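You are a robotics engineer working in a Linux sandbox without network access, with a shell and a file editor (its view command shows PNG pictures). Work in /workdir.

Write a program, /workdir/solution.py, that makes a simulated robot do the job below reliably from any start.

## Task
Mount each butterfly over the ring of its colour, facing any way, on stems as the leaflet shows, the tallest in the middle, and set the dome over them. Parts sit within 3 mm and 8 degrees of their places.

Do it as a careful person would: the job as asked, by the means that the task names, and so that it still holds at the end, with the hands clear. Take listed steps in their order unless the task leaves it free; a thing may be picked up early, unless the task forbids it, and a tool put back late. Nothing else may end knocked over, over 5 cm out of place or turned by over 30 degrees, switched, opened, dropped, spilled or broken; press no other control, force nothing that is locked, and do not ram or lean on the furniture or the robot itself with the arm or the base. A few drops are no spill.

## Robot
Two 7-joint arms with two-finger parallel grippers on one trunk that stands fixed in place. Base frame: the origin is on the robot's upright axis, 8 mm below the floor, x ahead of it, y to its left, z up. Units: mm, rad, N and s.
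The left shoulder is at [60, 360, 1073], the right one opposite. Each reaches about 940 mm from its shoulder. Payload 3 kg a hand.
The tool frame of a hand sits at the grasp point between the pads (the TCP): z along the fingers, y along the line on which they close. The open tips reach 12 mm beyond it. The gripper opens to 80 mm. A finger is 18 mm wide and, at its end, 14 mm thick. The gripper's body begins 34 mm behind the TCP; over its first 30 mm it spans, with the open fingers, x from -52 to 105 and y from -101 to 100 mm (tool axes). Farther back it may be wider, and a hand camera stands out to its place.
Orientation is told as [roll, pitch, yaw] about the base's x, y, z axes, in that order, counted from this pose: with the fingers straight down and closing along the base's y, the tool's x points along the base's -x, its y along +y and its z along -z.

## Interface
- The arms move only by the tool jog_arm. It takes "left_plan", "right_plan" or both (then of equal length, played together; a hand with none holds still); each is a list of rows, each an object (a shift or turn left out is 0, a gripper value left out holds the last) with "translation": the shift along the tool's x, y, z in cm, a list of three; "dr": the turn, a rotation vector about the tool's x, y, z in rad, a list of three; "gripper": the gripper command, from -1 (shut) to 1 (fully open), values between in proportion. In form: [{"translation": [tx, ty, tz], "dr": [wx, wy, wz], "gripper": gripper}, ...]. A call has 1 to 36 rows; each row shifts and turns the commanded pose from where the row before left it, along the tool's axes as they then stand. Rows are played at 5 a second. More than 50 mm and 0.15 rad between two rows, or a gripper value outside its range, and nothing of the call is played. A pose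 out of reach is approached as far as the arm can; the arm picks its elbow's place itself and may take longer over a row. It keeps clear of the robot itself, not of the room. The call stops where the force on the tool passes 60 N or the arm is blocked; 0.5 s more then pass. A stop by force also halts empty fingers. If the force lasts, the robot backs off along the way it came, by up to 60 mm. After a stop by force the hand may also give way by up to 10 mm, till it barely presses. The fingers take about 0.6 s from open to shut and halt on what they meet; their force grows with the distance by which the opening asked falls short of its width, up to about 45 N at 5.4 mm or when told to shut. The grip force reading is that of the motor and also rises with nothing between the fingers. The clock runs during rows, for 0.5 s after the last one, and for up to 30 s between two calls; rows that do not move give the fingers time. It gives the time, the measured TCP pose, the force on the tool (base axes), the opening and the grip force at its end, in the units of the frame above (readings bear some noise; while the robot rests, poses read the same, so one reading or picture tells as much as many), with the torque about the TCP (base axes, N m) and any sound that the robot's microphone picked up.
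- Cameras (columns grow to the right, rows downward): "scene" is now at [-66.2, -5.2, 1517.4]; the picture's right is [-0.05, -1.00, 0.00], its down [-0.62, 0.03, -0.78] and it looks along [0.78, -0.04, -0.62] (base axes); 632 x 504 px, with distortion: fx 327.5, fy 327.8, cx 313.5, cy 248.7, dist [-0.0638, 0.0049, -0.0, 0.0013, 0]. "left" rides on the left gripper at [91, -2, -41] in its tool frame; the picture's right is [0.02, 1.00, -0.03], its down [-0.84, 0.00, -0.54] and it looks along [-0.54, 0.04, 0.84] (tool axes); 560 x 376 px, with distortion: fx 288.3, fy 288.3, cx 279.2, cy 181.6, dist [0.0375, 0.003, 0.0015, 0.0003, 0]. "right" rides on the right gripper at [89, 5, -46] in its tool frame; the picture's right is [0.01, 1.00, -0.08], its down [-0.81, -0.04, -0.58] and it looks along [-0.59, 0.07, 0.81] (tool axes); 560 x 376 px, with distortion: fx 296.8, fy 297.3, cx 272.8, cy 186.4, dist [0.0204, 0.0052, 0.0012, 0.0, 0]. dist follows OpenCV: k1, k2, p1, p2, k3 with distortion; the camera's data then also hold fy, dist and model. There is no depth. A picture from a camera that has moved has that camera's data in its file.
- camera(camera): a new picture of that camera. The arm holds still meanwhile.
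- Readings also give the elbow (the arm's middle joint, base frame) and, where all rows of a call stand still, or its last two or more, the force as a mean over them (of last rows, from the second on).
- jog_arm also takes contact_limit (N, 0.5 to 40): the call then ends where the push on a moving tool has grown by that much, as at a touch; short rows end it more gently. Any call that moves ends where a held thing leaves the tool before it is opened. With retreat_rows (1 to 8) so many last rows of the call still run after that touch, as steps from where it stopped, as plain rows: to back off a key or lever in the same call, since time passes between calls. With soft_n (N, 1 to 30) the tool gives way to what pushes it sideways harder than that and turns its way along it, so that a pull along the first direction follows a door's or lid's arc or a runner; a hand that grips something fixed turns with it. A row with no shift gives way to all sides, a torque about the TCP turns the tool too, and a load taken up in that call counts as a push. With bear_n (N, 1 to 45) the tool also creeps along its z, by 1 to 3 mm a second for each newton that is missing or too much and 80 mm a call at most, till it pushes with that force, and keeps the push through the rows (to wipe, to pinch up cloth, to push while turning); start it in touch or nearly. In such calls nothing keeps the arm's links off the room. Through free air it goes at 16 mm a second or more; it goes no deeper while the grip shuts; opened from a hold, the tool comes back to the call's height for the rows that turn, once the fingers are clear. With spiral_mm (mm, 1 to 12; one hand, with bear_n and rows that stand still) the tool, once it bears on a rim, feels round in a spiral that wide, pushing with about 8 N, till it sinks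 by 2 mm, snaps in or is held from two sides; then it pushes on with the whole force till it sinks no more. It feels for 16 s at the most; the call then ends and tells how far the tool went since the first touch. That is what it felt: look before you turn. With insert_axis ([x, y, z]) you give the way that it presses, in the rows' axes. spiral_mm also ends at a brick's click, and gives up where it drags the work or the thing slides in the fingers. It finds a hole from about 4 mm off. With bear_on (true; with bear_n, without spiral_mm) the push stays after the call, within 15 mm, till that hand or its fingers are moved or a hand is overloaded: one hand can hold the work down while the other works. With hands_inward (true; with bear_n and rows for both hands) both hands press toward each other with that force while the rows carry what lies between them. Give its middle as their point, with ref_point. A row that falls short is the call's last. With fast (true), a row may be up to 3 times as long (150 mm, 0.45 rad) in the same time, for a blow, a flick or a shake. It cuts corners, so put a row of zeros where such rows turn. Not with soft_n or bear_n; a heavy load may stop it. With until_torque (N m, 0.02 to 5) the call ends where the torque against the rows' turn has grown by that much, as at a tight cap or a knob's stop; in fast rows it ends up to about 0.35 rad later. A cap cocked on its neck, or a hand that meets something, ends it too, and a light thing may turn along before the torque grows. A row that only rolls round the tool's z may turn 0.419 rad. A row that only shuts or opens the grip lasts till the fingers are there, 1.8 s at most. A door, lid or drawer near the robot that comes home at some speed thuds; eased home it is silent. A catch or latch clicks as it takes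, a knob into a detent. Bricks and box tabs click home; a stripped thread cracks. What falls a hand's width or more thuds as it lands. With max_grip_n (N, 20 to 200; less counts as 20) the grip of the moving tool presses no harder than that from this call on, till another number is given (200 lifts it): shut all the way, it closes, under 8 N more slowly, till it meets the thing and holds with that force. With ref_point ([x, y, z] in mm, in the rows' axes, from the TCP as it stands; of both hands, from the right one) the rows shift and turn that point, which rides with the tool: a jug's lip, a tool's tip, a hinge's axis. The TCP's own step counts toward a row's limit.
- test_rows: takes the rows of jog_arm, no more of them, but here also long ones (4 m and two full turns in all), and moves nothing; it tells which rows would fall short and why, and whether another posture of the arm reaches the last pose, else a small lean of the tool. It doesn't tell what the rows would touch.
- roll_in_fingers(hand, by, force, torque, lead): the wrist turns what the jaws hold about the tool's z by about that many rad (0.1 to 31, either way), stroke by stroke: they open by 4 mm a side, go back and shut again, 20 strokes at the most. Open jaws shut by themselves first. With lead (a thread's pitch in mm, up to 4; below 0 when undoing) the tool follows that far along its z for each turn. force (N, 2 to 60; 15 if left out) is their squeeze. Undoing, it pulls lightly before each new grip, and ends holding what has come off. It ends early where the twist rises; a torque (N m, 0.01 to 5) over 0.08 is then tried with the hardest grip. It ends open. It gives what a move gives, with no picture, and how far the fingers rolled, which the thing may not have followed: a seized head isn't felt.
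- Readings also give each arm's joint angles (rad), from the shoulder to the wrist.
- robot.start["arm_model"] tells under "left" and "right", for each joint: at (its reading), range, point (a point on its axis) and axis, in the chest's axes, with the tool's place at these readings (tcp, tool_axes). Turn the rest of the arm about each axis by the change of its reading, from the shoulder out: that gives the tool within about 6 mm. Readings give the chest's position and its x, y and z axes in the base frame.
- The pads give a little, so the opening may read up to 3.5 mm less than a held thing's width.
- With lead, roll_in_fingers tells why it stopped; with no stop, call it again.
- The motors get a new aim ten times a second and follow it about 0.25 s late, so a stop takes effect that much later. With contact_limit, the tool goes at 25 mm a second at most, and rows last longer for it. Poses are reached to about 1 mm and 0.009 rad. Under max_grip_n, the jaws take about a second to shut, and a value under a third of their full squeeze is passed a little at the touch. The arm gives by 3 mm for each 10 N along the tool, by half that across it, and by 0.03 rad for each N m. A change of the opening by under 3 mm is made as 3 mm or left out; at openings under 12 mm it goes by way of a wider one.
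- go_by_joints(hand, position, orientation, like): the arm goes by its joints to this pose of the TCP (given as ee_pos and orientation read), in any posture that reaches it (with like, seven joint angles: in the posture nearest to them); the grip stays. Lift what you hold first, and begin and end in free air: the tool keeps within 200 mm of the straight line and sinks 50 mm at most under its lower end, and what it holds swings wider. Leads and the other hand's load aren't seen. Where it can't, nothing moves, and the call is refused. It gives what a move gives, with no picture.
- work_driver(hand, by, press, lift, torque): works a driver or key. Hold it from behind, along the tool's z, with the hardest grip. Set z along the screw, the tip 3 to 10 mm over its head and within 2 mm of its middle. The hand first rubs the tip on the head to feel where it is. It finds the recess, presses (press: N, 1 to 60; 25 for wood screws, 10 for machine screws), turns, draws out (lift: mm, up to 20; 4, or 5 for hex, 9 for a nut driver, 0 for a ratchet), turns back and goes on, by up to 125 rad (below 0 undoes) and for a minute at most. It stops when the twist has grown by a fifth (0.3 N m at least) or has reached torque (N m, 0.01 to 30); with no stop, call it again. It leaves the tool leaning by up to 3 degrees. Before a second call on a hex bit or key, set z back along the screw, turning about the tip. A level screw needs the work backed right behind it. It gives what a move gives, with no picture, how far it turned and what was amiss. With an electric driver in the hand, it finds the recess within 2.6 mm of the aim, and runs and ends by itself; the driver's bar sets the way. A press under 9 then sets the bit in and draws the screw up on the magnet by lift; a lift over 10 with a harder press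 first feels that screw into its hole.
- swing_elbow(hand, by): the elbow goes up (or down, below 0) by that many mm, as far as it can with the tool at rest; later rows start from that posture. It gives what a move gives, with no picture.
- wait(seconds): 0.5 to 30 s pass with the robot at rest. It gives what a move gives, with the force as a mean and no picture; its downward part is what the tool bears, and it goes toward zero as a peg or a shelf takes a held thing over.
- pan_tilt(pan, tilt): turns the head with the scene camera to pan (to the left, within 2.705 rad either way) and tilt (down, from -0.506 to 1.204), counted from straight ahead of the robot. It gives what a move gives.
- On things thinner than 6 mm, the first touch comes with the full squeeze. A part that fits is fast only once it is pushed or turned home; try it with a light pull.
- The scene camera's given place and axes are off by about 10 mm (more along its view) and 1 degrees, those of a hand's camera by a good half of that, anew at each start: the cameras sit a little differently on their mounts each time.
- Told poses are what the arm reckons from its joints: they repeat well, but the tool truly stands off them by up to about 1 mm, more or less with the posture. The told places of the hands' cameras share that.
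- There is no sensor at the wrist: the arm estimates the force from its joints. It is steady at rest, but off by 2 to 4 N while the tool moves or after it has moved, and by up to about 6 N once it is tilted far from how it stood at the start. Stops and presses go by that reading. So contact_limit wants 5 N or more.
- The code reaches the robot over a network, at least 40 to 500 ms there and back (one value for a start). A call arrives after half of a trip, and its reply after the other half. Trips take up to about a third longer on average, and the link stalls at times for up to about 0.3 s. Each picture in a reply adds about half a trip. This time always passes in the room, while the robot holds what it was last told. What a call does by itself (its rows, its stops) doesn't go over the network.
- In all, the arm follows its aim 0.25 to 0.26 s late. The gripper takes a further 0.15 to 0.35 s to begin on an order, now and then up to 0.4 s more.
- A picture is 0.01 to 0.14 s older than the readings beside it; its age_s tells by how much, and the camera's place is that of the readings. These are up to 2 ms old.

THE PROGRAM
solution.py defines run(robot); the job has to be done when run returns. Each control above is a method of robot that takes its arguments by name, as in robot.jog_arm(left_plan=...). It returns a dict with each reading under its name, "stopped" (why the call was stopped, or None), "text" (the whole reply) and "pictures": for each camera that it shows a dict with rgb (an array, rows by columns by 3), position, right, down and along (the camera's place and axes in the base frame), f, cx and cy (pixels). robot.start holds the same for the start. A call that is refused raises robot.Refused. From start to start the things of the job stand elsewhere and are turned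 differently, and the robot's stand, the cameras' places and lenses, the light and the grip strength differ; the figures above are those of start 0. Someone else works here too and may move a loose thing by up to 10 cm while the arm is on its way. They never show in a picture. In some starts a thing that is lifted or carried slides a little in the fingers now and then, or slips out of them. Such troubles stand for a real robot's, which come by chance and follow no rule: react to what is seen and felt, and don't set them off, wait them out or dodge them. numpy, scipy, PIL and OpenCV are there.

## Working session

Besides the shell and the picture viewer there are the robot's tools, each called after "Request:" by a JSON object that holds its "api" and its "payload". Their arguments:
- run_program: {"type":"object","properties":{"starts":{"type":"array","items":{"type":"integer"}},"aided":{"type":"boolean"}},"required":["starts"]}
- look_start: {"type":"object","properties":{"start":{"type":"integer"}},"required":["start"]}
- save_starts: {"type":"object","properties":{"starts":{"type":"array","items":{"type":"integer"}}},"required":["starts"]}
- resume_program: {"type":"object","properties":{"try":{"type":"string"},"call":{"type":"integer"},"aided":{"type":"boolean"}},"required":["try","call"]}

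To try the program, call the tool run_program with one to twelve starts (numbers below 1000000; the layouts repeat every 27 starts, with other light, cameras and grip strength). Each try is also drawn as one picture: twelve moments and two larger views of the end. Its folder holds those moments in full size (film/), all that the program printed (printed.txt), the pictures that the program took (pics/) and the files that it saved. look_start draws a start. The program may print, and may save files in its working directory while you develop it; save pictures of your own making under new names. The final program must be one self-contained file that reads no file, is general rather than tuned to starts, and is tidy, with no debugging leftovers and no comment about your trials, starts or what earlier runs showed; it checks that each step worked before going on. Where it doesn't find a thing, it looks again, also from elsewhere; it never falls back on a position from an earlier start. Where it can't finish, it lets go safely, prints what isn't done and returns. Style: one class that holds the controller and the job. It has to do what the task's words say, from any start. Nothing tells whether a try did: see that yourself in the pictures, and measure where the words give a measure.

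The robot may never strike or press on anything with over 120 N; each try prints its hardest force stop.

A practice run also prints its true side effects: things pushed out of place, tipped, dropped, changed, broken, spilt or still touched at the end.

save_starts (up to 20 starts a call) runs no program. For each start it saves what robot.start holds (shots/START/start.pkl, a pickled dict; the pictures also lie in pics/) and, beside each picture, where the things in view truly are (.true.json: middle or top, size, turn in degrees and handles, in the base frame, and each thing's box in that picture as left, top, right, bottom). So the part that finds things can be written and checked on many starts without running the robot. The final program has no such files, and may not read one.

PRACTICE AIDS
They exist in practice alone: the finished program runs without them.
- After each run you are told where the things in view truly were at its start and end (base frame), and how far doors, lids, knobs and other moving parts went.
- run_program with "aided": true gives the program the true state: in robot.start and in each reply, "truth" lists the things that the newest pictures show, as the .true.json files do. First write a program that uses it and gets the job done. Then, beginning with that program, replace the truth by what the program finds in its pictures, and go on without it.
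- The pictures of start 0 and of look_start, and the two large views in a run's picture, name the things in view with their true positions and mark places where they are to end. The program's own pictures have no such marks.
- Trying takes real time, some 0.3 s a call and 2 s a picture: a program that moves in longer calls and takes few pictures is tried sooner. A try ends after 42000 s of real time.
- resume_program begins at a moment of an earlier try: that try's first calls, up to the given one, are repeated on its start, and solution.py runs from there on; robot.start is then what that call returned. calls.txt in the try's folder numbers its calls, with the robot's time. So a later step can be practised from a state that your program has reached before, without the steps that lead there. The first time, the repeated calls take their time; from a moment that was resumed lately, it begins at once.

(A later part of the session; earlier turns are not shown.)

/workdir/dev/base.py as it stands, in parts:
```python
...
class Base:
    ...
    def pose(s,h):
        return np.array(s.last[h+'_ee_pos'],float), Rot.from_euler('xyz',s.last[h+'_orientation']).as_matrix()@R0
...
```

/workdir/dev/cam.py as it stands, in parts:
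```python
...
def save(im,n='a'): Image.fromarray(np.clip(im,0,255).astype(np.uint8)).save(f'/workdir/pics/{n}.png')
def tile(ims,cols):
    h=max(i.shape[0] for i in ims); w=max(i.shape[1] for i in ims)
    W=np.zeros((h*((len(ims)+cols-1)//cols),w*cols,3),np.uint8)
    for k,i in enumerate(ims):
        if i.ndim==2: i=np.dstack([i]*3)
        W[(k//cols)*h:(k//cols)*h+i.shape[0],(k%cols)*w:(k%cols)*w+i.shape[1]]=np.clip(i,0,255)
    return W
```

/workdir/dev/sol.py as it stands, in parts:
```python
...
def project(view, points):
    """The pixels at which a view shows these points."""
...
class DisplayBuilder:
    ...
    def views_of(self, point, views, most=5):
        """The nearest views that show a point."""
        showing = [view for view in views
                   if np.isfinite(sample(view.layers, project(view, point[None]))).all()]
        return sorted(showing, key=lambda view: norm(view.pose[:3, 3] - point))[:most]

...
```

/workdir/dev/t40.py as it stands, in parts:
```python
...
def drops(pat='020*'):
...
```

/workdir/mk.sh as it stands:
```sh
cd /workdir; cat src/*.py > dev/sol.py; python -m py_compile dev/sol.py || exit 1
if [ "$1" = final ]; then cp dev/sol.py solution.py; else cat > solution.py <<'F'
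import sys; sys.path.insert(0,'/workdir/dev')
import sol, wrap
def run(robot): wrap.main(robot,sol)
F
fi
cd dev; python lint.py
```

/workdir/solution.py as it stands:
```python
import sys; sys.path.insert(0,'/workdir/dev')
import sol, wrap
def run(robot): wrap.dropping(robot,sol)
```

```bash
cd /workdir; cat src/g_job.py
```

```text
    # ---- The survey ---------------------------------------------------------------------------

    def nearest_hands(self, point):
        return sorted(HANDS, key=lambda hand: norm(point - self.shoulders[hand]))

    def find_plinth(self):
        """Find the plinth from the head, then from the nearer hand; give that hand's view."""
        for gaze in (None, (0, 0.7), (0.5, 0.7), (-0.5, 0.7)):
            self.work_with(None)
            if gaze:
                self.reading = self.robot.pan_tilt(pan=gaze[0], tilt=gaze[1])
            score, pose = match_plinth(self.photograph("scene"), np.arange(300, 1200, 3),
                                       np.arange(-800, 800, 3), np.arange(700, 1001, 25))
            if score < 0.42:
                continue
            self.plinth = SimpleNamespace(kind="plinth", pose=pose)
            x, y, z = middle = pose[:3, 3]
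            view = self.look(self.nearest_hands(middle)[0], middle, self.heading(), 0.9, 380, 220)
            if not view:
                continue
            score, pose = match_plinth(view, x + around(220, 2), y + around(200, 2),
                                       z + around(90, 15))
            if score > 0.45:
                self.plinth.pose = pose
                if self.fit(self.plinth, [view], (20, 20, 20, 0, 0, 0.2)) > 0.4:
                    return view
        raise RuntimeError("the plinth is not to be seen")

    def measure_plinth(self, views):
        """See where the plinth now is, if the views show enough of it; give how far it moved."""
        plinth = SimpleNamespace(**vars(self.plinth))
        views = sorted(views, key=lambda view: -self.outline(plinth, view).count)[:3]
        if not views or self.outline(plinth, views[0]).count < 60:
            return 0
        if self.slide(plinth, views, lattice(around(5, 1), around(5, 1), [0])) < 0:
            poses = [self.plinth.pose @ frame(turn=yaw * UP) for yaw in around(0.3, 0.06)]
            self.choose(plinth, views[:1], poses, lattice(around(110, 3), around(110, 3), [0]))
        if self.fit(plinth, views, (3, 3, 1.5, 0, 0, 0.004)) < 0.55:
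            raise RuntimeError("the plinth isn't where it was seen")
        for part in self.parts:
            if self.over(TRAY, part.pose[:3, 3]):
                part.pose = plinth.pose @ inv(self.plinth.pose) @ part.pose
        moved, self.plinth = norm((plinth.pose - self.plinth.pose)[:3, 3]), plinth
        return moved

    def tour(self, hand):
        """A hand's views from its stations along the tray."""
        for y, heading, dip, distance in STATIONS[hand]:
            view = self.look(hand, self.on_kit((0, y, 0)), self.heading() + heading, dip, distance)
            if view:
                yield view

    def heading(self):
        """The way across the tray; each trouble varies it, so that no search is a repeat."""
        return yaw_of(self.plinth.pose) + 0.4 * np.sin(2 * self.troubles)

    def missing(self):
        """The kinds of the parts whose places aren't known."""
        kinds = [*STEM_OF_RING.values(), *["butterfly"] * len(RINGS), "dome"]
        for part in self.parts:
            kinds.remove(part.kind)
        return kinds

    def forget(self, part):
        self.parts = [other for other in self.parts if other is not part]

    def review(self, views):
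        """Forget the parts that the views should show but don't, and find the missing ones."""
        self.measure_plinth(views)
        shifts = lattice(around(3, 1), around(3, 1), [0]).reshape(-1, 3)
        for part in self.parts:
            near = self.views_of(self.middle(part), views, 3)
            if len(near) > 1 and self.likeness([part], near, shifts).max() < -15:
                self.forget(part)
        for family in (["butterfly"], ["dome"], STEM_LENGTHS):
            kinds = [kind for kind in family if kind in self.missing()]
            if kinds and len(views) > 1:
                self.detect(kinds, views)
        self.name_butterflies(views)

    def name_butterflies(self, views):
        unnamed = [part for part in self.parts if part.kind == "butterfly" and not part.colour]
        if unnamed:
            names = sorted(set(STEM_OF_RING) - {part.colour for part in self.parts})
            fields = PAINTED["butterfly"][:, :3] - 2 * PAINTED["butterfly"][:, 6:9]
            patches = [transform(part.pose, self.scale * fields) for part in unnamed]
            for part, name in zip(unnamed, self.name_colours(patches, views, names)):
                part.colour = name

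    def name_colours(self, patches, views, names):
        """Share out colour names among patches of points, by their hue and saturation."""
        tints = []
        for patch in patches:
            seen = [sample(view.rgb, project(view, patch))
                    for view in self.views_of(patch.mean(0), views, 3)]
            hue, saturation, _ = colorsys.rgb_to_hsv(*np.nanmedian(np.vstack(seen), axis=0))
            tints.append(saturation * np.exp(2j * np.pi * hue))
        known = [0.7 * np.exp(1j * np.radians(HUES[name])) if name in HUES else 0 for name in names]
        _, chosen = linear_sum_assignment(abs(np.subtract.outer(tints, known)) ** 2)
        return [names[index] for index in chosen]

    def survey(self):
        """Look the kit over with both hands, calibrating on the plinth and the butterflies."""
        views = [self.find_plinth()]
        self.parts = []
        self.calibrate([self.plinth], views)
        self.find_leaflet(views)
        for hand in self.nearest_hands(self.plinth.pose[:3, 3]):
            marks = [self.plinth] + self.parts
            for view in self.tour(hand):
                if self.align(view, marks):
                    self.calibrate(marks, [old for old in views if old.shift.any()] + [view])
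                views.append(view)
            for view in views:
                self.place_camera(view)
            self.detect(["butterfly"], views, attitudes=[False])
        marks = [self.plinth] + self.parts
        aligned = [view for view in views if view.shift.any() or self.align(view, marks)]
        self.calibrate(marks, aligned)
        self.find_leaflet(views)
        self.pegs = self.in_kit([mark.pose[:3, 3] for mark in marks])[1:]
        self.review(views)
        patches = [self.on_kit(ring + 9.5 * compass(16)) for ring in RINGS]
        self.steps = self.list_steps(self.name_colours(patches, views, sorted(STEM_OF_RING)))

    def inspect(self, place):
        """Review what is round a place, from two sides and, if a part is missing, from more."""
        target, views = np.append(place[:2], self.ground(place)), []
        for heading, dip in ((0.7, 1.0), (-0.7, 1.0), (0.0, 0.7), (1.5, 1.3)):
            view = self.look(self.nearest_hands(target)[0], target, self.heading() + heading, dip,
                             290)
            views += [view] if view else []
            if len(views) == 2 and not self.missing():
                break
        self.review(views)

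    # ---- Handling parts -----------------------------------------------------------------------

    def close_in(self, part, move):
        """Measure a part from beside and from above its grasp, and give the pose to take it at."""
        hand, grasp = move.hand, inv(part.pose) @ move.pick
        aside = [raised(move.pick, height) @ frame((0, side, 0))
                 for height, side in product((75, 110), (55, -55, 30, -30))]
        aside = [tool for tool in aside
                 if np.isfinite(self.effort(hand, tool)) and self.is_free(hand, tool, 12)]
        self.work_with(hand)
        self.travel(hand, (aside + [raised(move.pick, 75)])[0], opening=move.opening)
        views, shifts = [self.photograph(hand)], lattice(around(5, 1), around(5, 1), [0])
        if self.likeness([part], views, shifts.reshape(-1, 3)).max() > -8:
            hover = raised(move.pick, 35)
            self.go(hand, self.overhead(hand, hover, self.tool(hand)[2, 3]), hover, rest=1)
            views.append(self.photograph(hand))
            self.slide(part, views, shifts)
            if self.settle(part, views) > 0.3 and self.likeness([part], views[1:])[0] > -8:
                return part.pose @ grasp
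        self.forget(part)
        raise RuntimeError(f"the {part.kind} part isn't where it was seen")

    def take(self, part, move):
        """Grasp a part, and note how it sits in the fingers."""
        hand, pick = move.hand, self.close_in(part, move)
        if Rotation.from_matrix((inv(pick) @ move.pick)[:3, :3]).magnitude() > 0.4:
            raise RuntimeError(f"the {part.kind} part is turned otherwise than it seemed")
        self.descend(hand, pick, 5, 10)
        miss = inv(self.tool(hand)) @ pick
        if norm(miss[:3, 3]) > 5:
            raise RuntimeError(f"the fingers can't get down to the {part.kind} part")
        self.play(hand, [], opening=0, rest=1, max_grip_n=45 if part.kind == "dome" else 25)
        if abs(self.reading[hand + "_width"] + 1 - self.scale * GRIPS[part.kind][0]) > 3:
            self.play(hand, [], opening=move.opening, rest=1)
            self.forget(part)
            raise RuntimeError(f"the fingers didn't close on the {part.kind} part")
        # The jaws centre and square the part, so only a miss within the pads' plane remains.
        miss = inv(self.tool(hand)) @ pick
        miss = frame(miss[:3, 3] * (1, 0, 1), (0, np.arctan2(miss[0, 2], miss[2, 2]), 0))
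        self.held = SimpleNamespace(hand=hand, part=part, origin=part.pose,
                                    pose=miss @ inv(pick) @ part.pose)

    def carried(self):
        return self.tool(self.held.hand) @ self.held.pose

    def measure_held(self, view):
        """See how the part now sits in the fingers."""
        part, tool = self.held.part, self.tool(self.held.hand)
        part.pose = self.carried()
        pads = tool @ frame(PAD_POINT * UP)
        shifts = np.append(0, np.arange(-20, 6, 0.5))[:, None] * UP
        scores = self.likeness([part], [view], shifts)
        if scores.max() > max(scores[0], 0) + 6:
            part.pose = frame(shifts[scores.argmax()]) @ part.pose
        swing = 0.05 if part.kind == "dome" else 0.004
        if self.fit(part, [view], (0.2, 0.7, 0.2, 0.005, swing, 0), pads) > 0.3:
            self.held.pose = inv(tool) @ part.pose

    def bring(self, goal, height):
        """The tool pose that has the held part level with a goal, and so far above it."""
        part = self.carried()
        pose = frame(goal[:3, 3] + height * UP, np.cross(part[:3, 2], goal[:3, 2]))
        return pose @ frame(-part[:3, 3]) @ self.tool(self.held.hand)

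    def lower(self, goal):
        """Ease the held part down toward a goal; give how far above it the part comes to rest."""
        hand = self.held.hand
        self.go(hand, self.bring(goal, 22), stride=15)
        way = goal[:3, 3] - self.carried()[:3, 3]
        if norm(way[:2]) > 5:
            raise RuntimeError(f"the {hand} arm doesn't get there")
        self.descend(hand, frame(way - 9 * UP) @ self.tool(hand), 2.2, 7)
        return self.carried()[2, 3] - goal[2, 3]

    def release(self):
        hand, part = self.held.hand, self.held.part
        part.pose, self.held = self.carried(), None
        width, plays, _ = GRIPS[part.kind]
        self.play(hand, [], opening=self.scale * width + plays[0], rest=1)
        self.go(hand, raised(self.tool(hand), 45), stride=15, rest=1)

    def carry(self, goal, height):
        self.travel(self.held.hand, raised(goal @ inv(self.held.pose), height))

    def set_down(self, goal):
        """Put the held part down on the tray; an early touch is tried once more."""
        hand, part = self.held.hand, self.held.part
        self.carry(goal, 50)
        if self.lower(goal) > 2:
            self.descend(hand, raised(self.tool(hand), -25), 2.2, 7)
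        self.release()
        part.pose = frame((part.pose - goal)[:3, 3] * (1, 1, 0)) @ goal

    def take_aim(self, job):
        """From above a job's place, measure the held part and the plinth."""
        hand = self.held.hand
        self.go(hand, self.bring(self.goal(job), AIM_HEIGHTS[job.kind]), stride=15, rest=1)
        for closer in range(1 + (job.kind == "dome")):
            if closer:
                self.descend(hand, self.bring(self.goal(job), 24), 5, 10)
            view = self.photograph(hand)
            self.measure_held(view)
            if self.measure_plinth([view]) > 8:
                raise RuntimeError("the plinth has been moved")

    def seat(self, job):
        """Put the held part home. If it is blocked, aim anew and feel round for where it sinks."""
        centre, beside = np.zeros((1, 3)), (4, 0, 0)
        for offsets in (centre, np.vstack([centre, beside, centre, 1.8 * compass(6)]),
                        3.5 * compass(10)):
            self.take_aim(job)
            highest = 0
            for offset in offsets:
                height = self.lower(frame(offset) @ self.goal(job))
                if -6 < height < max(4, highest - 6):
                    return
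                highest = max(highest, height)
                self.go(self.held.hand, raised(self.tool(self.held.hand), 24 - height), stride=15)
        raise RuntimeError(f"the {job.name} doesn't go home")

    def mount(self, goal, job):
        """Carry the held part to its seat, put it home, and see that it sits there."""
        hand, part = self.held.hand, self.held.part
        self.carry(goal, AIM_HEIGHTS[job.kind])
        self.seat(job)
        self.release()
        part.pose = frame(self.on_kit(job.place), yaw_of(part.pose) * UP)
        view = self.photograph(hand)
        self.measure_plinth([view])
        home, high = (self.likeness([part], [view], lattice(around(1, 1), around(1, 1), heights)
                                    .reshape(-1, 3)).max() for heights in (around(2, 1), (7, 9, 11)))
        if home < max(high - 5, 0):
            raise RuntimeError(f"the {job.name} isn't plainly seen in its place")

    # ---- The job ------------------------------------------------------------------------------

    def goal(self, job):
        return frame(self.on_kit(job.place))

    @staticmethod
    def suits(part, job):
        return (part.kind, part.colour) == (job.kind, job.colour)

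    def fills(self, part, job):
        return (self.suits(part, job) and part.pose[2, 2] > 0.99
                and norm(part.pose[:3, 3] - self.on_kit(job.place)) < 5)

    def open_jobs(self):
        return [job for step in self.steps for job in step
                if not any(self.fills(part, job) for part in self.parts)]

    def is_walled_in(self, job, earlier):
        """Whether no hand can safely get at a job's place once the earlier jobs are done."""
        walls = [self.balls(SimpleNamespace(kind=other.kind, pose=self.goal(other)))
                 for other in earlier]
        poses = turned(self.goal(job))
        return not self.plan(job.kind, poses, poses, np.vstack([self.obstacles(), *walls]), 7)

    def list_steps(self, colours):
        """The leaflet's steps, each a list of jobs: far rings first, low butterflies first."""
        stems, butterflies = ({kind: [] for kind in STEM_LENGTHS} for _ in range(2))
        for ring, colour in sorted(zip(RINGS, colours), key=lambda pair: -pair[0][0]):
            kind = STEM_OF_RING[colour]
            stems[kind].append(SimpleNamespace(kind=kind, colour=None, place=ring,
                                               name=f"{kind} stem of the {colour} ring"))
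            butterflies[kind].append(SimpleNamespace(kind="butterfly", colour=colour,
                                                     place=ring + STEM_LENGTHS[kind] * UP,
                                                     name=f"{colour} butterfly"))
        dome = SimpleNamespace(kind="dome", colour=None, place=-DOME_STEP * UP, name="dome")
        long_stems, early, late = stems["medium"] + stems["tall"], [], []
        for job in stems["short"]:
            (early if self.is_walled_in(job, long_stems) else late).append(job)
        return [early, long_stems, late, *butterflies.values(), [dome]]

    def loose_parts(self, job):
        """The parts that suit a job and aren't mounted yet."""
        return [part for part in self.parts if self.suits(part, job)
                and not any(self.fills(part, other) for step in self.steps for other in step)]

    def next_move(self, jobs, margin):
        """The best move toward one of these jobs, or None. A move to a relay has no job."""
        best, bound, self.costs, self.margin = None, np.inf, {}, margin
        for relay, job in product((False, True), jobs):
            if bound < (RELAY_COST + 2 if relay else 3):
                break
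            goals = turned(self.goal(job))
            seats = [part for part in self.parts if job.kind == "butterfly"
                     and norm(part.pose[:2, 3] - goals[0][:2, 3]) < 5]
            for part in self.loose_parts(job):
                starts, obstacles = alike(part.kind, part.pose), self.obstacles(part, *seats)
                move = (self.plan_relay(part, goals, obstacles, bound) if relay else
                        self.plan(part.kind, starts, goals, obstacles, bound))
                if move:
                    move.part, move.job = part, None if relay else job
                    best, bound = move, move.cost
        return best

    def advance(self):
        """Make one move in the first unfinished step."""
        names = [job.name for job in self.open_jobs()]
        step = next(step for step in self.steps if any(job.name in names for job in step))
        if names == ["dome"]:
            self.inspect(self.plinth.pose[:3, 3])
            if len(self.open_jobs()) != 1:
                return
        jobs = [job for job in step if job.name in names]
        move = self.next_move(jobs, MARGINS[0]) or self.next_move(jobs, MARGINS[1])
        if not move:
            why = "can't be reached" if self.loose_parts(jobs[0]) else "isn't found"
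            for part in self.loose_parts(jobs[0]):
                self.forget(part)
            raise RuntimeError(f"the {jobs[0].name} {why}")
        goal = move.motion @ move.part.pose
        self.take(move.part, move)
        if move.job:
            self.mount(goal, move.job)
        else:
            self.set_down(goal)

    def let_go(self):
        """Stand the held part on a free spot of the tray."""
        hand, part = self.held.hand, self.held.part
        poses = np.array([pose for rest in self.rests(part, np.eye(4))
                          for pose in alike(part.kind, rest)] + [self.held.origin])
        place = self.best_tool(hand, poses @ inv(self.held.pose), self.reading[hand + "_width"] + 8,
                               self.obstacles(part), np.inf, False)
        self.set_down(poses[place.index if place else -1])

    def recover(self):
        """After a trouble, free the hand and look again: close by, and all over if need be."""
        if self.held:
            self.let_go()
        if self.working:
            self.inspect(self.tool(self.working)[:3, 3])
        if self.missing():
            self.search()

    def search(self):
        hands = sorted(HANDS, key=lambda hand: hand != self.working)
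        self.review([view for hand in hands for view in self.tour(hand)])

    def withdraw(self):
        """Put down what may still be held, and take the hands out of the way."""
        with suppress(RuntimeError, self.robot.Refused):
            if self.held:
                self.let_go()
        with suppress(RuntimeError, self.robot.Refused):
            if self.held:
                drop = self.carried()[2, 3] - self.on_kit((0, 0, DESK[4]))[2]
                self.descend(self.held.hand, raised(self.tool(self.held.hand), -drop), 4, 7)
                self.release()
        with suppress(RuntimeError, self.robot.Refused):
            self.work_with(None)

    def run(self):
        """Build the display, and print what isn't done."""
        for hand in sorted(HANDS, key=lambda hand: -abs(self.tool(hand)[1, 3])):
            self.play(hand, self.between(hand, self.tool(hand), frame(PARKED[hand]) @ DOWNWARD))
        troubled = False
        for _ in range(MOST_MOVES):
            try:
                if not self.steps:
                    self.survey()
                    troubled = bool(self.missing())
                elif troubled:
                    self.recover()
                    troubled = False
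                elif self.open_jobs():
                    self.advance()
                else:
                    break
            except (RuntimeError, self.robot.Refused) as trouble:
                print(f"Trouble: {trouble}")
                troubled, self.troubles = True, self.troubles + 1
                if self.troubles > MOST_TROUBLES:
                    break
        self.withdraw()
        left_over = [job.name for job in self.open_jobs()] if self.steps else ["all of it"]
        print(f"Not done: {', '.join(left_over)}" if left_over else "The display is complete.")


def run(robot):
    DisplayBuilder(robot).run()
```

```bash
cd /workdir/dev; cat wrap.py off.py t40.py ed.py lint.py; cat t24.py
```

```text
"development wrapper: logs calls and traces the controller"
import pickle,time,functools,numpy as np,traceback,sys,os
from scipy.spatial.transform import Rotation as Rot
np.set_printoptions(suppress=True,precision=1,linewidth=190)
class Log:
    def __init__(s,r):
        s._r=r; s.start=r.start; s.Refused=r.Refused; s.f=open('calls.pkl','wb'); pickle.dump(dict(r.start),s.f); s.n=0
    def __getattr__(s,name):
        def call(**k):
            try: rep=getattr(s._r,name)(**k)
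            except s.Refused as e:
                pickle.dump((name,k,str(e)),s.f); s.f.flush(); raise
            s.n+=1; s.last=rep; pickle.dump((name,k,dict(rep)),s.f); s.f.flush(); return rep
        return call
class End(BaseException): pass
def calls(run):
    f=open(f'/workdir/runs/{run}/calls.pkl','rb'); L=[]
    try:
        while 1: L.append(pickle.load(f))
    except (EOFError,pickle.UnpicklingError): return L
class Replay:
    class Refused(Exception): pass
    def __init__(s,run,stop=1e9): s.L=calls(run); s.start=s.L[0]; s.n=0; s.stop=stop
    def __getattr__(s,name):
        def call(**k):
            if s.n+1>=len(s.L) or s.n>=s.stop or s.L[s.n+1][0]!=name: raise End(s.n)
            s.n+=1; s.last=s.L[s.n][2]; return s.last
        return call
def six(T): return np.r_[T[:3,3],np.degrees(Rot.from_matrix(T[:3,:3]).as_rotvec())]
def trace(B,out):
    inv=np.linalg.inv; B.allviews=[]; depth=[0]
    def say(*a): print(f"[{B.robot.n} {B.reading['clock']:.0f}]",*a,file=out,flush=True)
    B.say=say
    def hook(name,pre=None,post=None,quiet=False):
        if not hasattr(B,name): return
        f=getattr(B,name)
        def g(*a,**k):
            c=pre(*a,**k) if pre else None
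            depth[0]+=quiet
            try: r=f(*a,**k)
            except Exception as e:
                if not hasattr(e,'said'): e.said=1; say('!!',name,repr(e))
                raise
            finally: depth[0]-=quiet
            if post: post(r,c,*a,**k)
            return r
        setattr(B,name,g)
    def ph(r,c,cam):
        r.n=B.robot.n; B.allviews.append(r); del B.allviews[:-16]
        T=getattr(B.robot,'last',{}).get('truth') or []
        if isinstance(T,dict): T=T.get('things',[])
        r.truth=B.truth=T=[t for t in T if "centre" in t]
        if B.held and T:
            k=B.held.part.kind; mid={'short':6.7,'medium':18.2,'tall':29.7,'butterfly':11.7,'dome':72}[k]*B.scale; P=B.tool(cam)@B.held.pose; p=P[:3,3]+mid*P[:3,2]
            C=[t for t in T if k in t['name'] and 'plinth' not in t['name']]
            if C: t=min(C,key=lambda t:np.linalg.norm(t['centre']-p)); say('  TRUE-est (tool axes)',(t['centre']-p)@B.tool(cam)[:3,:3],'tilt',t.get('tilt'))
    hook('photograph',post=ph)
    hook('fit',lambda t,*a,**k:t.pose,lambda r,c,t,v,*a,**k:depth[0] or say('  fit',t.kind,f'{r:.2f}',[int(B.outline(t,w).count) for w in v],'d',(t.pose-c)[:3,3],six(inv(c)@t.pose)[3:]))
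    hook('slide',lambda t,*a,**k:t.pose,lambda r,c,t,*a,**k:depth[0] or t.kind=='plinth' or say('  slide',t.kind,f'{r:.0f}',(t.pose-c)[:3,3]))
    hook('choose',quiet=True)
    hook('detect',lambda *a,**k:len(B.parts),lambda r,c,kinds,v,*a,**k:say('detect',len(kinds),kinds[0],len(v),a,' '.join(f"{p.kind[0]}{B.in_kit(p.pose[:3,3]).round().astype(int).tolist()}{'L' if p.pose[2,2]<.9 else ''}:{B.likeness([p],B.views_of(p.pose[:3,3],v))[0]:.0f}" for p in B.parts[c:])),True)
    hook('survey',post=lambda r,c:say('survey',[j.name for j in B.steps[0]],B.plinth.pose[:3,3],round(B.scale,3),'missing',B.missing(),''.join(p.colour[0] for p in B.parts if p.colour)))
    ln=lambda t:round(np.degrees(np.arctan2(t[2,0],-t[2,2])))
    hook('take',lambda p,m:say('TAKE',p.kind,p.colour or '',m.hand,'' if m.job else 'RELAY',f'cost {m.cost:.1f}',[(ln(t),round(np.degrees(B.coordinates(m.hand,t)[6]))) for t in (m.pick,m.motion@m.pick)],B.in_kit(p.pose[:3,3])),lambda r,c,p,m:say('  held w',B.reading[m.hand+'_width']))
    hook('measure_held',lambda *a,**k:B.held.pose,lambda r,c,*a,**k:say('  inhand',(B.held.pose-c)[:3,3],six(inv(c)@B.held.pose)[3:],B.reading[B.held.hand+'_width']))
    hook('lower',post=lambda r,c,g,*a,**k:say(f'  lower',(B.carried()-g)[:3,3],B.reading[B.held.hand+'_wrist_force']))
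    hook('mount',post=lambda r,c,g,j:say('  DONE',j.name))
    hook('forget',lambda p:say('  FORGET',p.kind,B.in_kit(p.pose[:3,3])))
    hook('next_move',lambda j,*a:time.time(),lambda r,c,j,*a:time.time()-c>15 and say('planned',round(time.time()-c)))
    def pl(r,c,h,poses,*a,**k):
        e=six(inv(poses[-1])@B.tool(h)) if len(poses) else np.zeros(6)
        if 'contact_limit' in k and B.held and not r: return
        if not r or np.linalg.norm(e[:3])>5 or np.linalg.norm(e[3:])>2: say('  play',h,e,str(B.reading['stopped'])[:75],B.reading[h+'_width'],B.reading[h+'_wrist_force'],*([] if 'contact_limit' in k else [np.array(B.reading[h+'_joint angles'])]))
    hook('play',post=pl)
    for n in ('close_in','go','recover','advance','set_down'): hook(n)
def main(robot,sol):
    t=time.time(); out=open('trace.txt','w'); B=sol.DisplayBuilder(Log(robot)); trace(B,out)
    try: B.run()
    except Exception: traceback.print_exc(file=out); print(traceback.format_exc()[-600:])
    print('real',round(time.time()-t),'calls',B.robot.n); out.close()
def replay(run,stop=1e9,out=None):
    import sol
    B=sol.DisplayBuilder(Replay(run,stop)); trace(B,out or open(os.devnull,'w'))
    try: B.run()
    except End as e: print('replay ended',e)
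    return B
class Dropper:
    "opens the fingers during some carries, to practise recovery"
    def __init__(s,r,chance): s._r=r; s.start=r.start; s.Refused=r.Refused; s.chance=chance; s.armed=False; s.rng=np.random.default_rng(); s.w=0
    def __getattr__(s,n): return getattr(s._r,n)
    def jog_arm(s,**k):
        h='left' if 'left_plan' in k else 'right'; rows=k[h+'_plan']
        if s.armed and len(rows)>6 and 'gripper' not in rows[0]:
            s.armed=False; at=int(s.rng.integers(1,min(len(rows)-4,8))); rows=[dict(r) for r in rows[:at+4]]; rows[at]['gripper']=(s.w+9)/40-1
            s._r.jog_arm(**{h+'_plan':rows}); r=dict(s._r.jog_arm(**{h+'_plan':[{'gripper':-1.}]})); r['stopped']='injected drop'; return r
        r=s._r.jog_arm(**k); s.w=r[h+'_width']
        s.armed=rows[0].get('gripper')==-1 and not 20<s.w<27 and s.chance(s)
        return r
def dropping(robot,sol):
    out=open('trace.txt','w'); B=sol.DisplayBuilder(Log(Dropper(robot,lambda s:True))); trace(B,out)
    for h in sorted(sol.HANDS,key=lambda h:-abs(B.tool(h)[1,3])): B.play(h,B.between(h,B.tool(h),sol.frame(sol.PARKED[h])@sol.DOWNWARD))
    B.survey(); jobs=[j for st in B.steps for j in st][:-1]; import types
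    for i,j in enumerate(jobs[2:6]+jobs[7:]):
        try:
            m=B.next_move([j],2.5)
            if not m: continue
            g=m.motion@m.part.pose; B.take(m.part,m); B.carry(g,62)
        except RuntimeError as e:
            if 'left the' not in str(e): continue
        if B.held: B.let_go(); continue
        def review(V): 
            st={k:v for k,v in B.__dict__.items() if k not in('robot','allviews','costs','reading') and not isinstance(v,types.FunctionType)}
            st['truth']=[t for v in V for t in v.truth]; st['lost']=m.part; pickle.dump((st,V),open(f'drop{i}.pkl','wb'))
        B.review=review
        try: B.inspect(B.tool(B.working)[:3,3])
        except RuntimeError: pass
"offline helpers"
import glob,pickle,sys,time,types,numpy as np,cv2
src=''.join(open(f).read() for f in sorted(glob.glob('/workdir/src/*.py')))
open('/workdir/dev/sol.py','w').write(src)
from sol import *
import sol
from cam import load,save,tile
from truth import things
np.set_printoptions(suppress=True,precision=2,linewidth=190)
class Fake:
    def __init__(s,L): s.L=L; s.start=dict(pickle.load(open('/workdir/shots/3/start.pkl','rb'))); s.start.update(L[0]['read'])
    def camera(s,camera): return {'pictures':{camera:s.d}}
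def view(B,d):
    B.robot.d=d; B.reading=d['read']; v=B.photograph(d['cam']); v.tag=d.get('tag'); v.read=d['read']; return v
def draw(B,v,ths,sc=2,crop=None,layer=None):
    im=v.rgb if layer is None else np.dstack([np.nan_to_num(v.layers[...,0])*300]*3)
    im=cv2.resize(np.clip(im,0,255).astype(np.uint8),None,fx=sc,fy=sc,interpolation=cv2.INTER_CUBIC)
    P=[]
    for t in ths:
        l=B.outline(t,v)
        for p in l.pixels:
            q=tuple(np.round((p+.5)*sc-.5).astype(int).tolist()); P.append(q); cv2.circle(im,q,1 if sc>2 else 0,(0,255,255),-1)
    if crop and P:
        c=(np.min(P,0)+np.max(P,0))//2; im=cv2.getRectSubPix(im,(crop,crop),(float(c[0])+.5*(1-crop%2),float(c[1])+.5*(1-crop%2)))
    elif crop: im=im[:crop,:crop]*0
    return im
if not hasattr(DisplayBuilder,'tool'):
    def tool(s,h): return frame(s.reading[h+'_ee_pos'],Rotation.from_euler('xyz',s.reading[h+'_orientation']).as_rotvec())@np.diag([-1.,1,-1,1])
    DisplayBuilder.tool=tool
def setup(s):
    L=load(f'011_start{s}'); B=DisplayBuilder(Fake(L)); Vs=[view(B,d) for d in L]
    sc,P=match_plinth(Vs[0],np.arange(300,1200,3),np.arange(-800,800,3),range(800,901,50))
    x,y,z=P[:3,3]
    sc2,P=match_plinth(Vs[1],x+around(220,2),y+around(200,2),z+around(75,15))
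    pl=SimpleNamespace(kind='plinth',pose=P,seated=True); B.plinth=pl
    B.fit(pl,[Vs[1]],(20,20,20,0,0,.2)); used=[Vs[1]]
    for v in Vs[5:7]+Vs[2:5]+Vs[7:]:
        B.place_camera(v)
        if B.align(v,[pl]): used.append(v); B.calibrate([pl],used)
    for v in Vs: B.place_camera(v)
    return B,Vs,used
def restore(s):
    L=load(f'011_start{s}'); B=DisplayBuilder(Fake(L)); B.mounts,B.scale,B.plinth,B.parts,sh=pickle.load(open(f'/tmp/st{s}.pkl','rb'))
    Vs=[view(B,d) for d in L[1:]]
    for v,x in zip(Vs,sh): v.shift=x; B.place_camera(v)
    return B,Vs
import wrap,importlib,os
def again(run,n,mod=None):
    "state after call n of a run (replayed by the version that made it), as the current class"
    m=importlib.import_module(mod or 'sol'+run[:3]); A=m.DisplayBuilder(wrap.Replay(run,n)); wrap.trace(A,open(os.devnull,'w'))
    try: A.run()
    except wrap.End as e:
        if e.args[0]!=n: print('diverged at',e)
    B=DisplayBuilder(A.robot); B.__dict__.update({k:v for k,v in A.__dict__.items() if not isinstance(v,types.FunctionType)}); return B
def states(name,pat='*'):
    for f in sorted(glob.glob(f'/tmp/g/{name}_{pat}.pkl')):
        for b in pickle.load(open(f,'rb')):
            run,n,st,a=pickle.loads(b); B=DisplayBuilder(Fake([{'read':{}}])); B.__dict__.update(st); yield run,n,B,a
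MIDS={'short':6.7,'medium':18.2,'tall':29.7,'butterfly':11.7,'dome':72}
from off import *
KN={'short':'short','medium':'medium','tall':'tall','butterfly':'enamel','dome':'dome'}
def centre(B,p): return transform(p.pose,MIDS[p.kind]*B.scale*UP)-1.5*UP
def drops(pat='020*'):
    for d in sorted(glob.glob('/workdir/runs/'+pat)):
        seen=[]
        for f in sorted(glob.glob(d+'/drop*.pkl'),key=lambda f:int(f.split('drop')[1][:-4])):
            st,V=pickle.load(open(f,'rb')); B=DisplayBuilder(Fake([{'read':{}}])); B.__dict__.update(st); T=[]
            for t in B.truth:
                k=[k for k in KN if KN[k] in t['name']]
                if k and not any(norm(np.subtract(t['centre'],u['centre']))<4 for u in T) and not any(p.kind==k[0] and norm(centre(B,p)-t['centre'])<7 for p in B.parts): t['kind']=k[0]; T.append(t)
            new=[t for t in T if t['kind']==B.lost.kind and not any(norm(np.subtract(t['centre'],u['centre']))<7 for u in seen)]; seen+=T
            yield d[-3:]+'/'+f.split('drop')[1][:-4],B,V,T,new
if __name__=='__main__':
    o={}
    for name,B,V,T,new in drops():
        o.setdefault(B.lost.kind,[]).append(name+' '+' '.join(f"t{t['tilt']} {B.in_kit(t['centre']).round().astype(int).tolist()}" for t in new))
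    for k in o: print(k,'; '.join(o[k]))
def sub(f,a,b):
    f='/workdir/src/'+f
    s=open(f).read(); assert s.count(a)==1,(f,a[:80],s.count(a)); open(f,'w').write(s.replace(a,b))

def cut(f,a,b,new):
    s=open('/workdir/src/'+f).read(); i=s.index(a); j=s.index(b,i); open('/workdir/src/'+f,'w').write(s[:i]+new+s[j:])
import dis,builtins,types,re,sol
src=open(sol.__file__).read()
def walk(c):
    for i in dis.get_instructions(c):
        if i.opname=='LOAD_GLOBAL' and not hasattr(sol,i.argval) and not hasattr(builtins,i.argval): print('UNDEFINED',i.argval,c.co_name)
    for k in c.co_consts:
        if isinstance(k,types.CodeType): walk(k)
walk(compile(src,'x','exec'))
for a in set(re.findall(r'self\.(\w+)',src)):
    if not hasattr(sol.DisplayBuilder,a) and not re.search(r'self\.%s\b[^\n]*='%a,src.split('def __init__')[1].split('def ')[0]): print('ATTR',a)
for a in set(re.findall(r'def (\w+)',src))|{k for k in vars(sol) if k.isupper()}:
    if len(re.findall(r'\b%s\b'%a,src))<2 and a!='__init__': print('UNUSED',a)
print(len(src.split('\n')),'lines; long:',[i+1 for i,l in enumerate(src.split('\n')) if len(l)>100])
from t22 import *
sel=sys.argv[1:]
for i,(name,B,V,T) in enumerate(sets()):
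    if name not in sel and str(i%2) not in sel: continue
    relayer(V,F['H']); old=[p for p in B.parts if p.kind=='dome']; B.parts=[]; B.pegs=np.zeros((0,3)); t0=time.time()
    B.detect(['butterfly'],V,[False]); B.pegs=B.in_kit([m.pose[:3,3] for m in B.parts]); t1=time.time()
    B.review(V); o=''
    for p in B.parts:
        C=[t for t in T if p.kind in t['name'] and 'plinth' not in t['name']]; c=transform(p.pose,{**MID,'dome':72,'butterfly':11.7}[p.kind]*B.scale*UP)-2*UP
        d=min([norm(t['centre']-c) for t in C]+[999])
        if d>4.5 or p.pose[2,2]<.9: o+=f" {p.kind} {d:.0f} {B.in_kit(c).round()} {p.pose[:3,2]@B.plinth.pose[:3,:3]} {B.likeness([p],B.views_of(c,V))}"
    print(name,B.missing(),round(t1-t0),round(time.time()-t1),o,flush=True)
    pickle.dump((B.mounts,B.scale,B.plinth,B.parts,B.pegs,V),open(f'/tmp/w{name}.pkl','wb'))
```

```bash
cd /workdir; sh mk.sh final; cp dev/sol.py dev/sol021.py; head -5 solution.py
```

```text
1405 lines; long: [793, 818, 849, 850, 1252]
"""Assemble the butterfly display: stems into the plinth, butterflies onto them, the dome on top.

Lengths are in mm and angles in rad. Poses are 4 x 4 matrices in the base frame. The kit's
measures are nominal; its true scale and every place are measured in the pictures.
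"""
```

Request:
{"api": "run_program", "payload": {"starts": [5001,5002,5003]}}

```text
start 5001: the program ran to its end; ended at 516 s after 260 calls; force stops 0; side effects: none; picture: runs/021_start5001/film.png
truly, at the start (base frame, mm): tall brass stem middle [730.0, -87.0, 864.0], turned -40.0 degrees; enamel butterfly middle [683.0, -133.0, 842.0], turned -84.0 degrees; medium brass stem middle [735.0, 12.0, 853.0], turned 63.0 degrees; enamel butterfly middle [679.0, -209.0, 842.0], turned -108.0 degrees; short brass stem middle [727.0, -263.0, 841.0], turned 66.0 degrees; enamel butterfly middle [605.0, -243.0, 842.0], turned -85.0 degrees; medium brass stem middle [737.0, -125.0, 853.0], turned 7.0 degrees; enamel butterfly middle [610.0, -167.0, 842.0], turned -87.0 degrees; short brass stem middle [798.0, -204.0, 830.0], turned -22.0 degrees; enamel butterfly middle [688.0, -58.0, 842.0], turned -82.0 degrees; medium brass stem middle [730.0, -157.0, 853.0], turned 22.0 degrees; enamel butterfly middle [619.0, -15.0, 842.0], turned -103.0 degrees; short brass stem middle [773.0, -337.0, 830.0], turned -167.0 degrees; enamel butterfly middle [614.0, -91.0, 842.0], turned -99.0 degrees; display dome middle [741.0, 396.0, 893.0], turned -166.0 degrees; butterfly plinth middle [694.0, 124.0, 834.0], turned -94.0 degrees
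truly, at the end (base frame, mm): tall brass stem middle [694.0, 124.0, 873.0], turned -20.0 degrees; enamel butterfly middle [694.0, 124.0, 916.0], turned -151.0 degrees; medium brass stem middle [737.0, 145.0, 862.0], turned 72.0 degrees; enamel butterfly middle [692.0, 77.0, 894.0], turned -140.0 degrees; enamel butterfly middle [735.0, 98.0, 872.0], turned -101.0 degrees; medium brass stem middle [654.0, 151.0, 862.0], turned -12.0 degrees; enamel butterfly middle [737.0, 145.0, 894.0], turned -20.0 degrees; short brass stem middle [697.0, 172.0, 851.0], turned 29.0 degrees; enamel butterfly middle [697.0, 172.0, 872.0], turned -90.0 degrees; medium brass stem middle [692.0, 77.0, 862.0], turned 13.0 degrees; enamel butterfly middle [655.0, 152.0, 894.0], turned -90.0 degrees; enamel butterfly middle [651.0, 102.0, 872.0], turned 31.0 degrees; display dome middle [694.0, 125.0, 906.0], turned 174.0 degrees
truly, parts that move: curling wand switch turns from 0 (shut) to 50 (open) degrees: -0 at the start, -0 to -0 on the way, -0 at the end; roller drawer slides from 0 (shut) to 240 (open) mm: 0 at the start, 0 to 0 on the way, 0 at the end
The display is complete.

start 5002: the program ran to its end; ended at 504 s after 247 calls; force stops 0; side effects: none; picture: runs/021_start5002/film.png
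truly, at the start (base frame, mm): tall brass stem middle [788.0, 139.0, 865.0], turned -128.0 degrees; enamel butterfly middle [647.0, 200.0, 844.0], turned -82.0 degrees; medium brass stem middle [788.0, 328.0, 854.0], turned -164.0 degrees; enamel butterfly middle [709.0, 252.0, 844.0], turned -64.0 degrees; short brass stem middle [852.0, 13.0, 832.0], turned 35.0 degrees; enamel butterfly middle [631.0, 274.0, 844.0], turned -85.0 degrees; medium brass stem middle [796.0, 194.0, 856.0], turned 138.0 degrees; enamel butterfly middle [726.0, 178.0, 844.0], turned -67.0 degrees; short brass stem middle [822.0, 74.0, 845.0], turned 162.0 degrees; enamel butterfly middle [664.0, 125.0, 844.0], turned -71.0 degrees; medium brass stem middle [762.0, 223.0, 854.0], turned -161.0 degrees; enamel butterfly middle [681.0, 51.0, 844.0], turned -74.0 degrees; short brass stem middle [547.0, 414.0, 832.0], turned 172.0 degrees; enamel butterfly middle [742.0, 103.0, 844.0], turned -91.0 degrees; display dome middle [595.0, 704.0, 895.0], turned 135.0 degrees; butterfly plinth middle [665.0, 430.0, 836.0], turned -77.0 degrees
truly, at the end (base frame, mm): tall brass stem middle [665.0, 430.0, 875.0], turned -97.0 degrees; enamel butterfly middle [665.0, 430.0, 918.0], turned 20.0 degrees; medium brass stem middle [676.0, 383.0, 864.0], turned -164.0 degrees; enamel butterfly middle [676.0, 382.0, 896.0], turned -20.0 degrees; short brass stem middle [630.0, 397.0, 852.0], turned 94.0 degrees; enamel butterfly middle [710.0, 415.0, 874.0], turned -20.0 degrees; medium brass stem middle [619.0, 444.0, 864.0], turned 110.0 degrees; enamel butterfly middle [701.0, 462.0, 896.0], turned 40.0 degrees; short brass stem middle [654.0, 477.0, 852.0], turned 112.0 degrees; enamel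 butterfly middle [655.0, 477.0, 874.0], turned 100.0 degrees; medium brass stem middle [701.0, 462.0, 864.0], turned -141.0 degrees; enamel butterfly middle [619.0, 444.0, 896.0], turned -20.0 degrees; enamel butterfly middle [630.0, 397.0, 874.0], turned 40.0 degrees; display dome middle [665.0, 430.0, 908.0], turned 115.0 degrees
truly, parts that move: curling wand switch turns from 0 (shut) to 50 (open) degrees: -0 at the start, -0 to -0 on the way, -0 at the end; roller drawer slides from 0 (shut) to 240 (open) mm: 0 at the start, 0 to 0 on the way, 0 at the end
The display is complete.

start 5003: the program ran to its end; ended at 508 s after 255 calls; force stops 0; side effects: none; picture: runs/021_start5003/film.png
truly, at the start (base frame, mm): tall brass stem middle [738.0, -159.0, 869.0], turned -93.0 degrees; enamel butterfly middle [663.0, -156.0, 844.0], turned -83.0 degrees; medium brass stem middle [709.0, -279.0, 855.0], turned -82.0 degrees; enamel butterfly middle [589.0, -112.0, 844.0], turned -98.0 degrees; short brass stem middle [532.0, -209.0, 832.0], turned 96.0 degrees; enamel butterfly middle [594.0, -31.0, 844.0], turned -101.0 degrees; medium brass stem middle [741.0, -116.0, 857.0], turned -93.0 degrees; enamel butterfly middle [667.0, -76.0, 844.0], turned -80.0 degrees; short brass stem middle [547.0, -172.0, 843.0], turned -176.0 degrees; enamel butterfly middle [658.0, -236.0, 844.0], turned -108.0 degrees; medium brass stem middle [736.0, -202.0, 857.0], turned -93.0 degrees; enamel butterfly middle [581.0, -272.0, 844.0], turned -90.0 degrees; short brass stem middle [687.0, -299.0, 843.0], turned -158.0 degrees; enamel butterfly middle [585.0, -192.0, 844.0], turned -86.0 degrees; display dome middle [648.0, 406.0,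 898.0], turned -83.0 degrees; butterfly plinth middle [673.0, 117.0, 836.0], turned -93.0 degrees
truly, at the end (base frame, mm): tall brass stem middle [673.0, 118.0, 877.0], turned -73.0 degrees; enamel butterfly middle [674.0, 117.0, 923.0], turned -40.0 degrees; medium brass stem middle [671.0, 66.0, 865.0], turned -71.0 degrees; enamel butterfly middle [671.0, 66.0, 899.0], turned -41.0 degrees; short brass stem middle [716.0, 89.0, 853.0], turned 165.0 degrees; enamel butterfly middle [717.0, 89.0, 876.0], turned -30.0 degrees; medium brass stem middle [631.0, 144.0, 865.0], turned -113.0 degrees; enamel butterfly middle [719.0, 140.0, 899.0], turned 10.0 degrees; enamel butterfly middle [677.0, 169.0, 876.0], turned -131.0 degrees; medium brass stem middle [719.0, 140.0, 865.0], turned -93.0 degrees; enamel butterfly middle [631.0, 144.0, 899.0], turned -21.0 degrees; short brass stem middle [628.0, 94.0, 853.0], turned -179.0 degrees; enamel butterfly middle [628.0, 94.0, 876.0], turned 19.0 degrees; display dome middle [673.0, 118.0, 912.0], turned -103.0 degrees
truly, parts that move: curling wand switch turns from 0 (shut) to 50 (open) degrees: -0 at the start, -0 to -0 on the way, -0 at the end; roller drawer slides from 0 (shut) to 240 (open) mm: 0 at the start, 0 to 0 on the way, 0 at the end; wide middle drawer slides from 0 (shut) to 240 (open) mm: 0 at the start, 0 to 0 on the way, 0 at the end
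The display is complete.
```

View /workdir/runs/021_start5002/film.png

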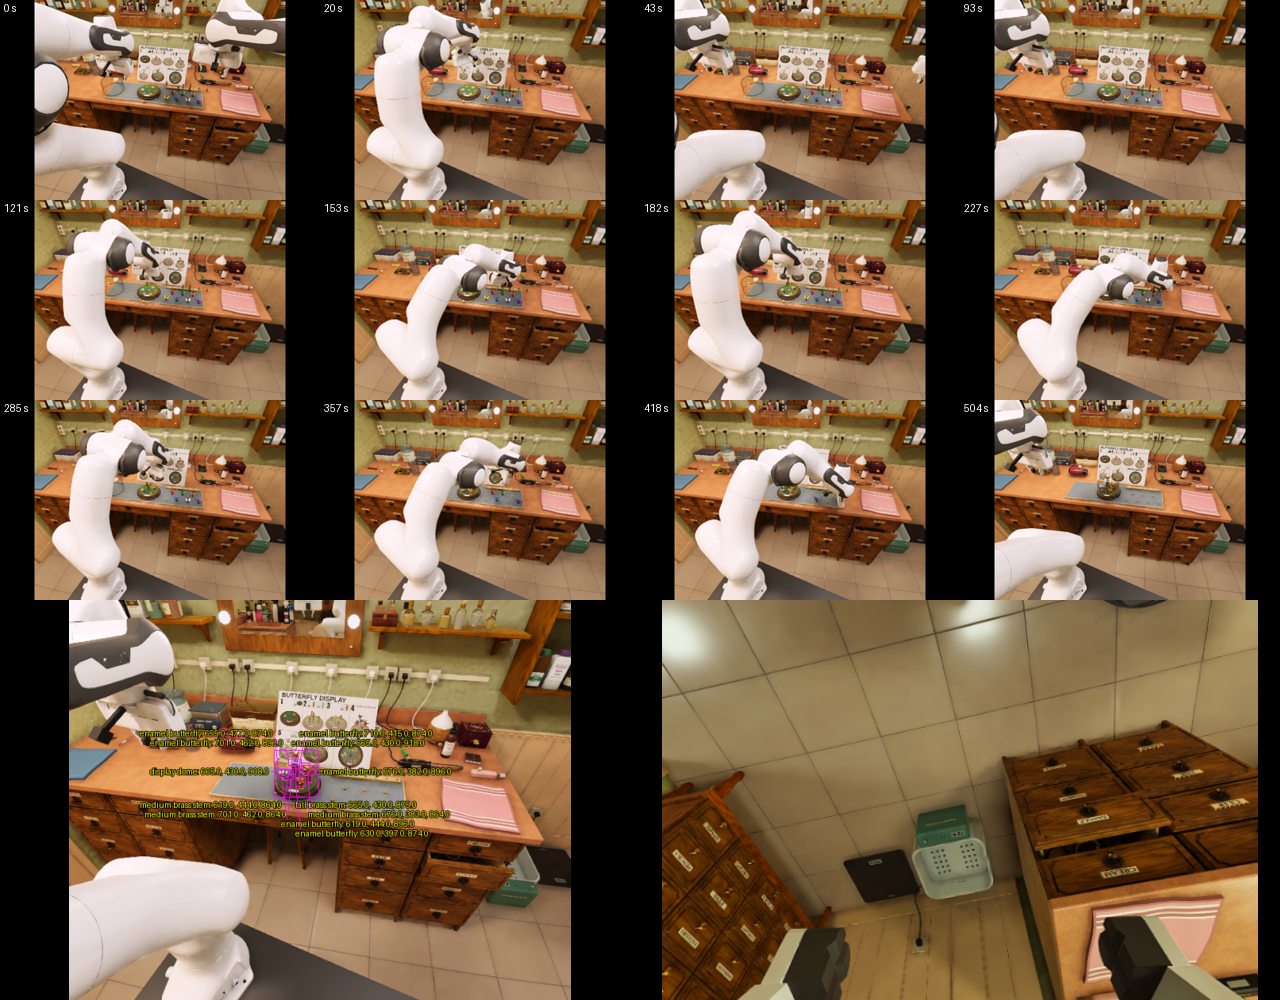

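```bash
cd /workdir; ls runs/021_start5002 runs/021_start5002/film; ls runs/021_start5002/pics | tail -5; cd dev; python t40.py; python - <<'E'
from t40 import *
for name,B,V,T,new in drops():
    if new: print(new[0]); break
E
```

```text
runs/021_start5002:
calls.txt
film
film.png
pics
printed.txt
solution.py

runs/021_start5002/film:
00_0s.png
01_20s.png
02_43s.png
03_93s.png
04_121s.png
05_153s.png
06_182s.png
07_227s.png
08_285s.png
09_357s.png
10_418s.png
11_504s.png
277_left.png
279_left.json
279_left.png
285_left.json
285_left.png
medium 141/0 t90 [-41, 13, 6]; 145/0 t0 [78, -266, 8]; 146/0 t90 [50, -286, -17]; 148/0 t90 [45, -207, -17]; 154/0 t90 [-45, -129, -17]; 155/0 t90 [-306, -32, -848]
tall 141/1 t90 [1, -168, -17]; 145/1 t63 [27, -162, -2]; 146/1 t0 [9, -119, 18]; 148/1 t90 [44, -153, -17]; 154/1 t90 [127, -94, -29]; 155/1 t68 [28, -98, -4]
short 141/2 t90 [80, -285, -1]; 141/3 t0 [55, -371, -5]; 145/2 t90 [-123, -254, -29]; 145/3 t90 [65, -118, -18]; 146/2 t0 [-107, -149, -4]; 146/3 t0 [52, -220, -4]; 148/2 t90 [27, -126, -17]; 148/3 t79 [58, -93, -16]; 154/3 t90 [-103, -90, -17]; 155/2 t90 [40, -186, -17]; 155/3 t90 [-49, -486, -28]
butterfly 141/4 t0 [-34, -270, -11]; 141/5 t0 [1, -57, 12]; 141/6 t58 [-60, -188, -11]; 141/7 t175 [18, -142, -12]; 141/8 t0 [5, -343, -4]; 141/9 t0 [-65, -130, -11]; 141/10 t58 [-9, -127, -11]; 145/4 t90 [-23, -319, -7]; 145/5 t90 [-49, -226, -7] t90 [-19, -232, -7]; 145/6 t0 [5, -188, -4]; 145/7 t46 [25, -216, -11]; 145/9 t0 [-68, -149, -4]; 146/4 t0 [5, -187, -4]; 146/5 t0 [4, -345, -4]; 146/6 t58 [-81, -218, -11]; 146/7 t0 [-69, -305, -4]; 146/9 t0 [-69, -383, -4]; 146/10 t58 [-15, -230, -11] t77 [5, -201, -7]; 148/4 t23 [6, -245, -9]; 148/5 t0 [-69, -148, -3]; 148/7 t0 [5, -344, -3]; 148/8 t58 [-19, -156, -11]; 148/9 t58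 [-53, -109, -11]; 148/10 t58 [-30, -190, -11]; 154/4 t58 [-32, -210, -11]; 154/5 t0 [-28, -38, 12]; 154/6 t58 [-72, -253, -11]; 154/7 t0 [-54, -325, -11]; 154/9 t58 [-28, -113, -11]; 154/10 t0 [4, -291, -11]; 155/4 t58 [4, -239, -11]; 155/5 t0 [-67, -211, -11]; 155/6 t0 [4, -343, -3]; 155/7 t0 [4, -187, -3]; 155/8 t0 [-69, -382, -3]; 155/9 t0 [-66, -271, -11]; 155/10 t90 [-38, -142, -6]
{'name': 'medium brass stem', 'centre': [655.0, 138.0, 851.0], 'size': [11.0, 11.0, 58.0], 'yaw': 35.0, 'tilt': 90, 'foot_top_z': [844.0, 858.0], 'kind': 'medium'}
```

```bash
cd /workdir/dev; cat > t41.py <<'E'
from t40 import *
ims=[]
for name,B,V,T,new in drops():
    for t in new[:1]:
        if t['kind']=='butterfly' and t['tilt']>10:
            c=np.array(t['centre'])+1.5*UP
            for v in B.views_of(c,V,2):
                p=project(v,c); r=32*v.focal[0]/norm(c-v.pose[:3,3])
                im=cv2.resize(cv2.getRectSubPix(v.rgb.astype(np.uint8),(int(2*r),int(2*r)),tuple(map(float,p))),(160,160),interpolation=cv2.INTER_CUBIC)
                cv2.putText(im,f"{name} t{t['tilt']}",(2,12),0,.4,(255,255,255)); ims.append(im)
save(tile(ims,8))
E
python t41.py
```

```text
(no output)
```

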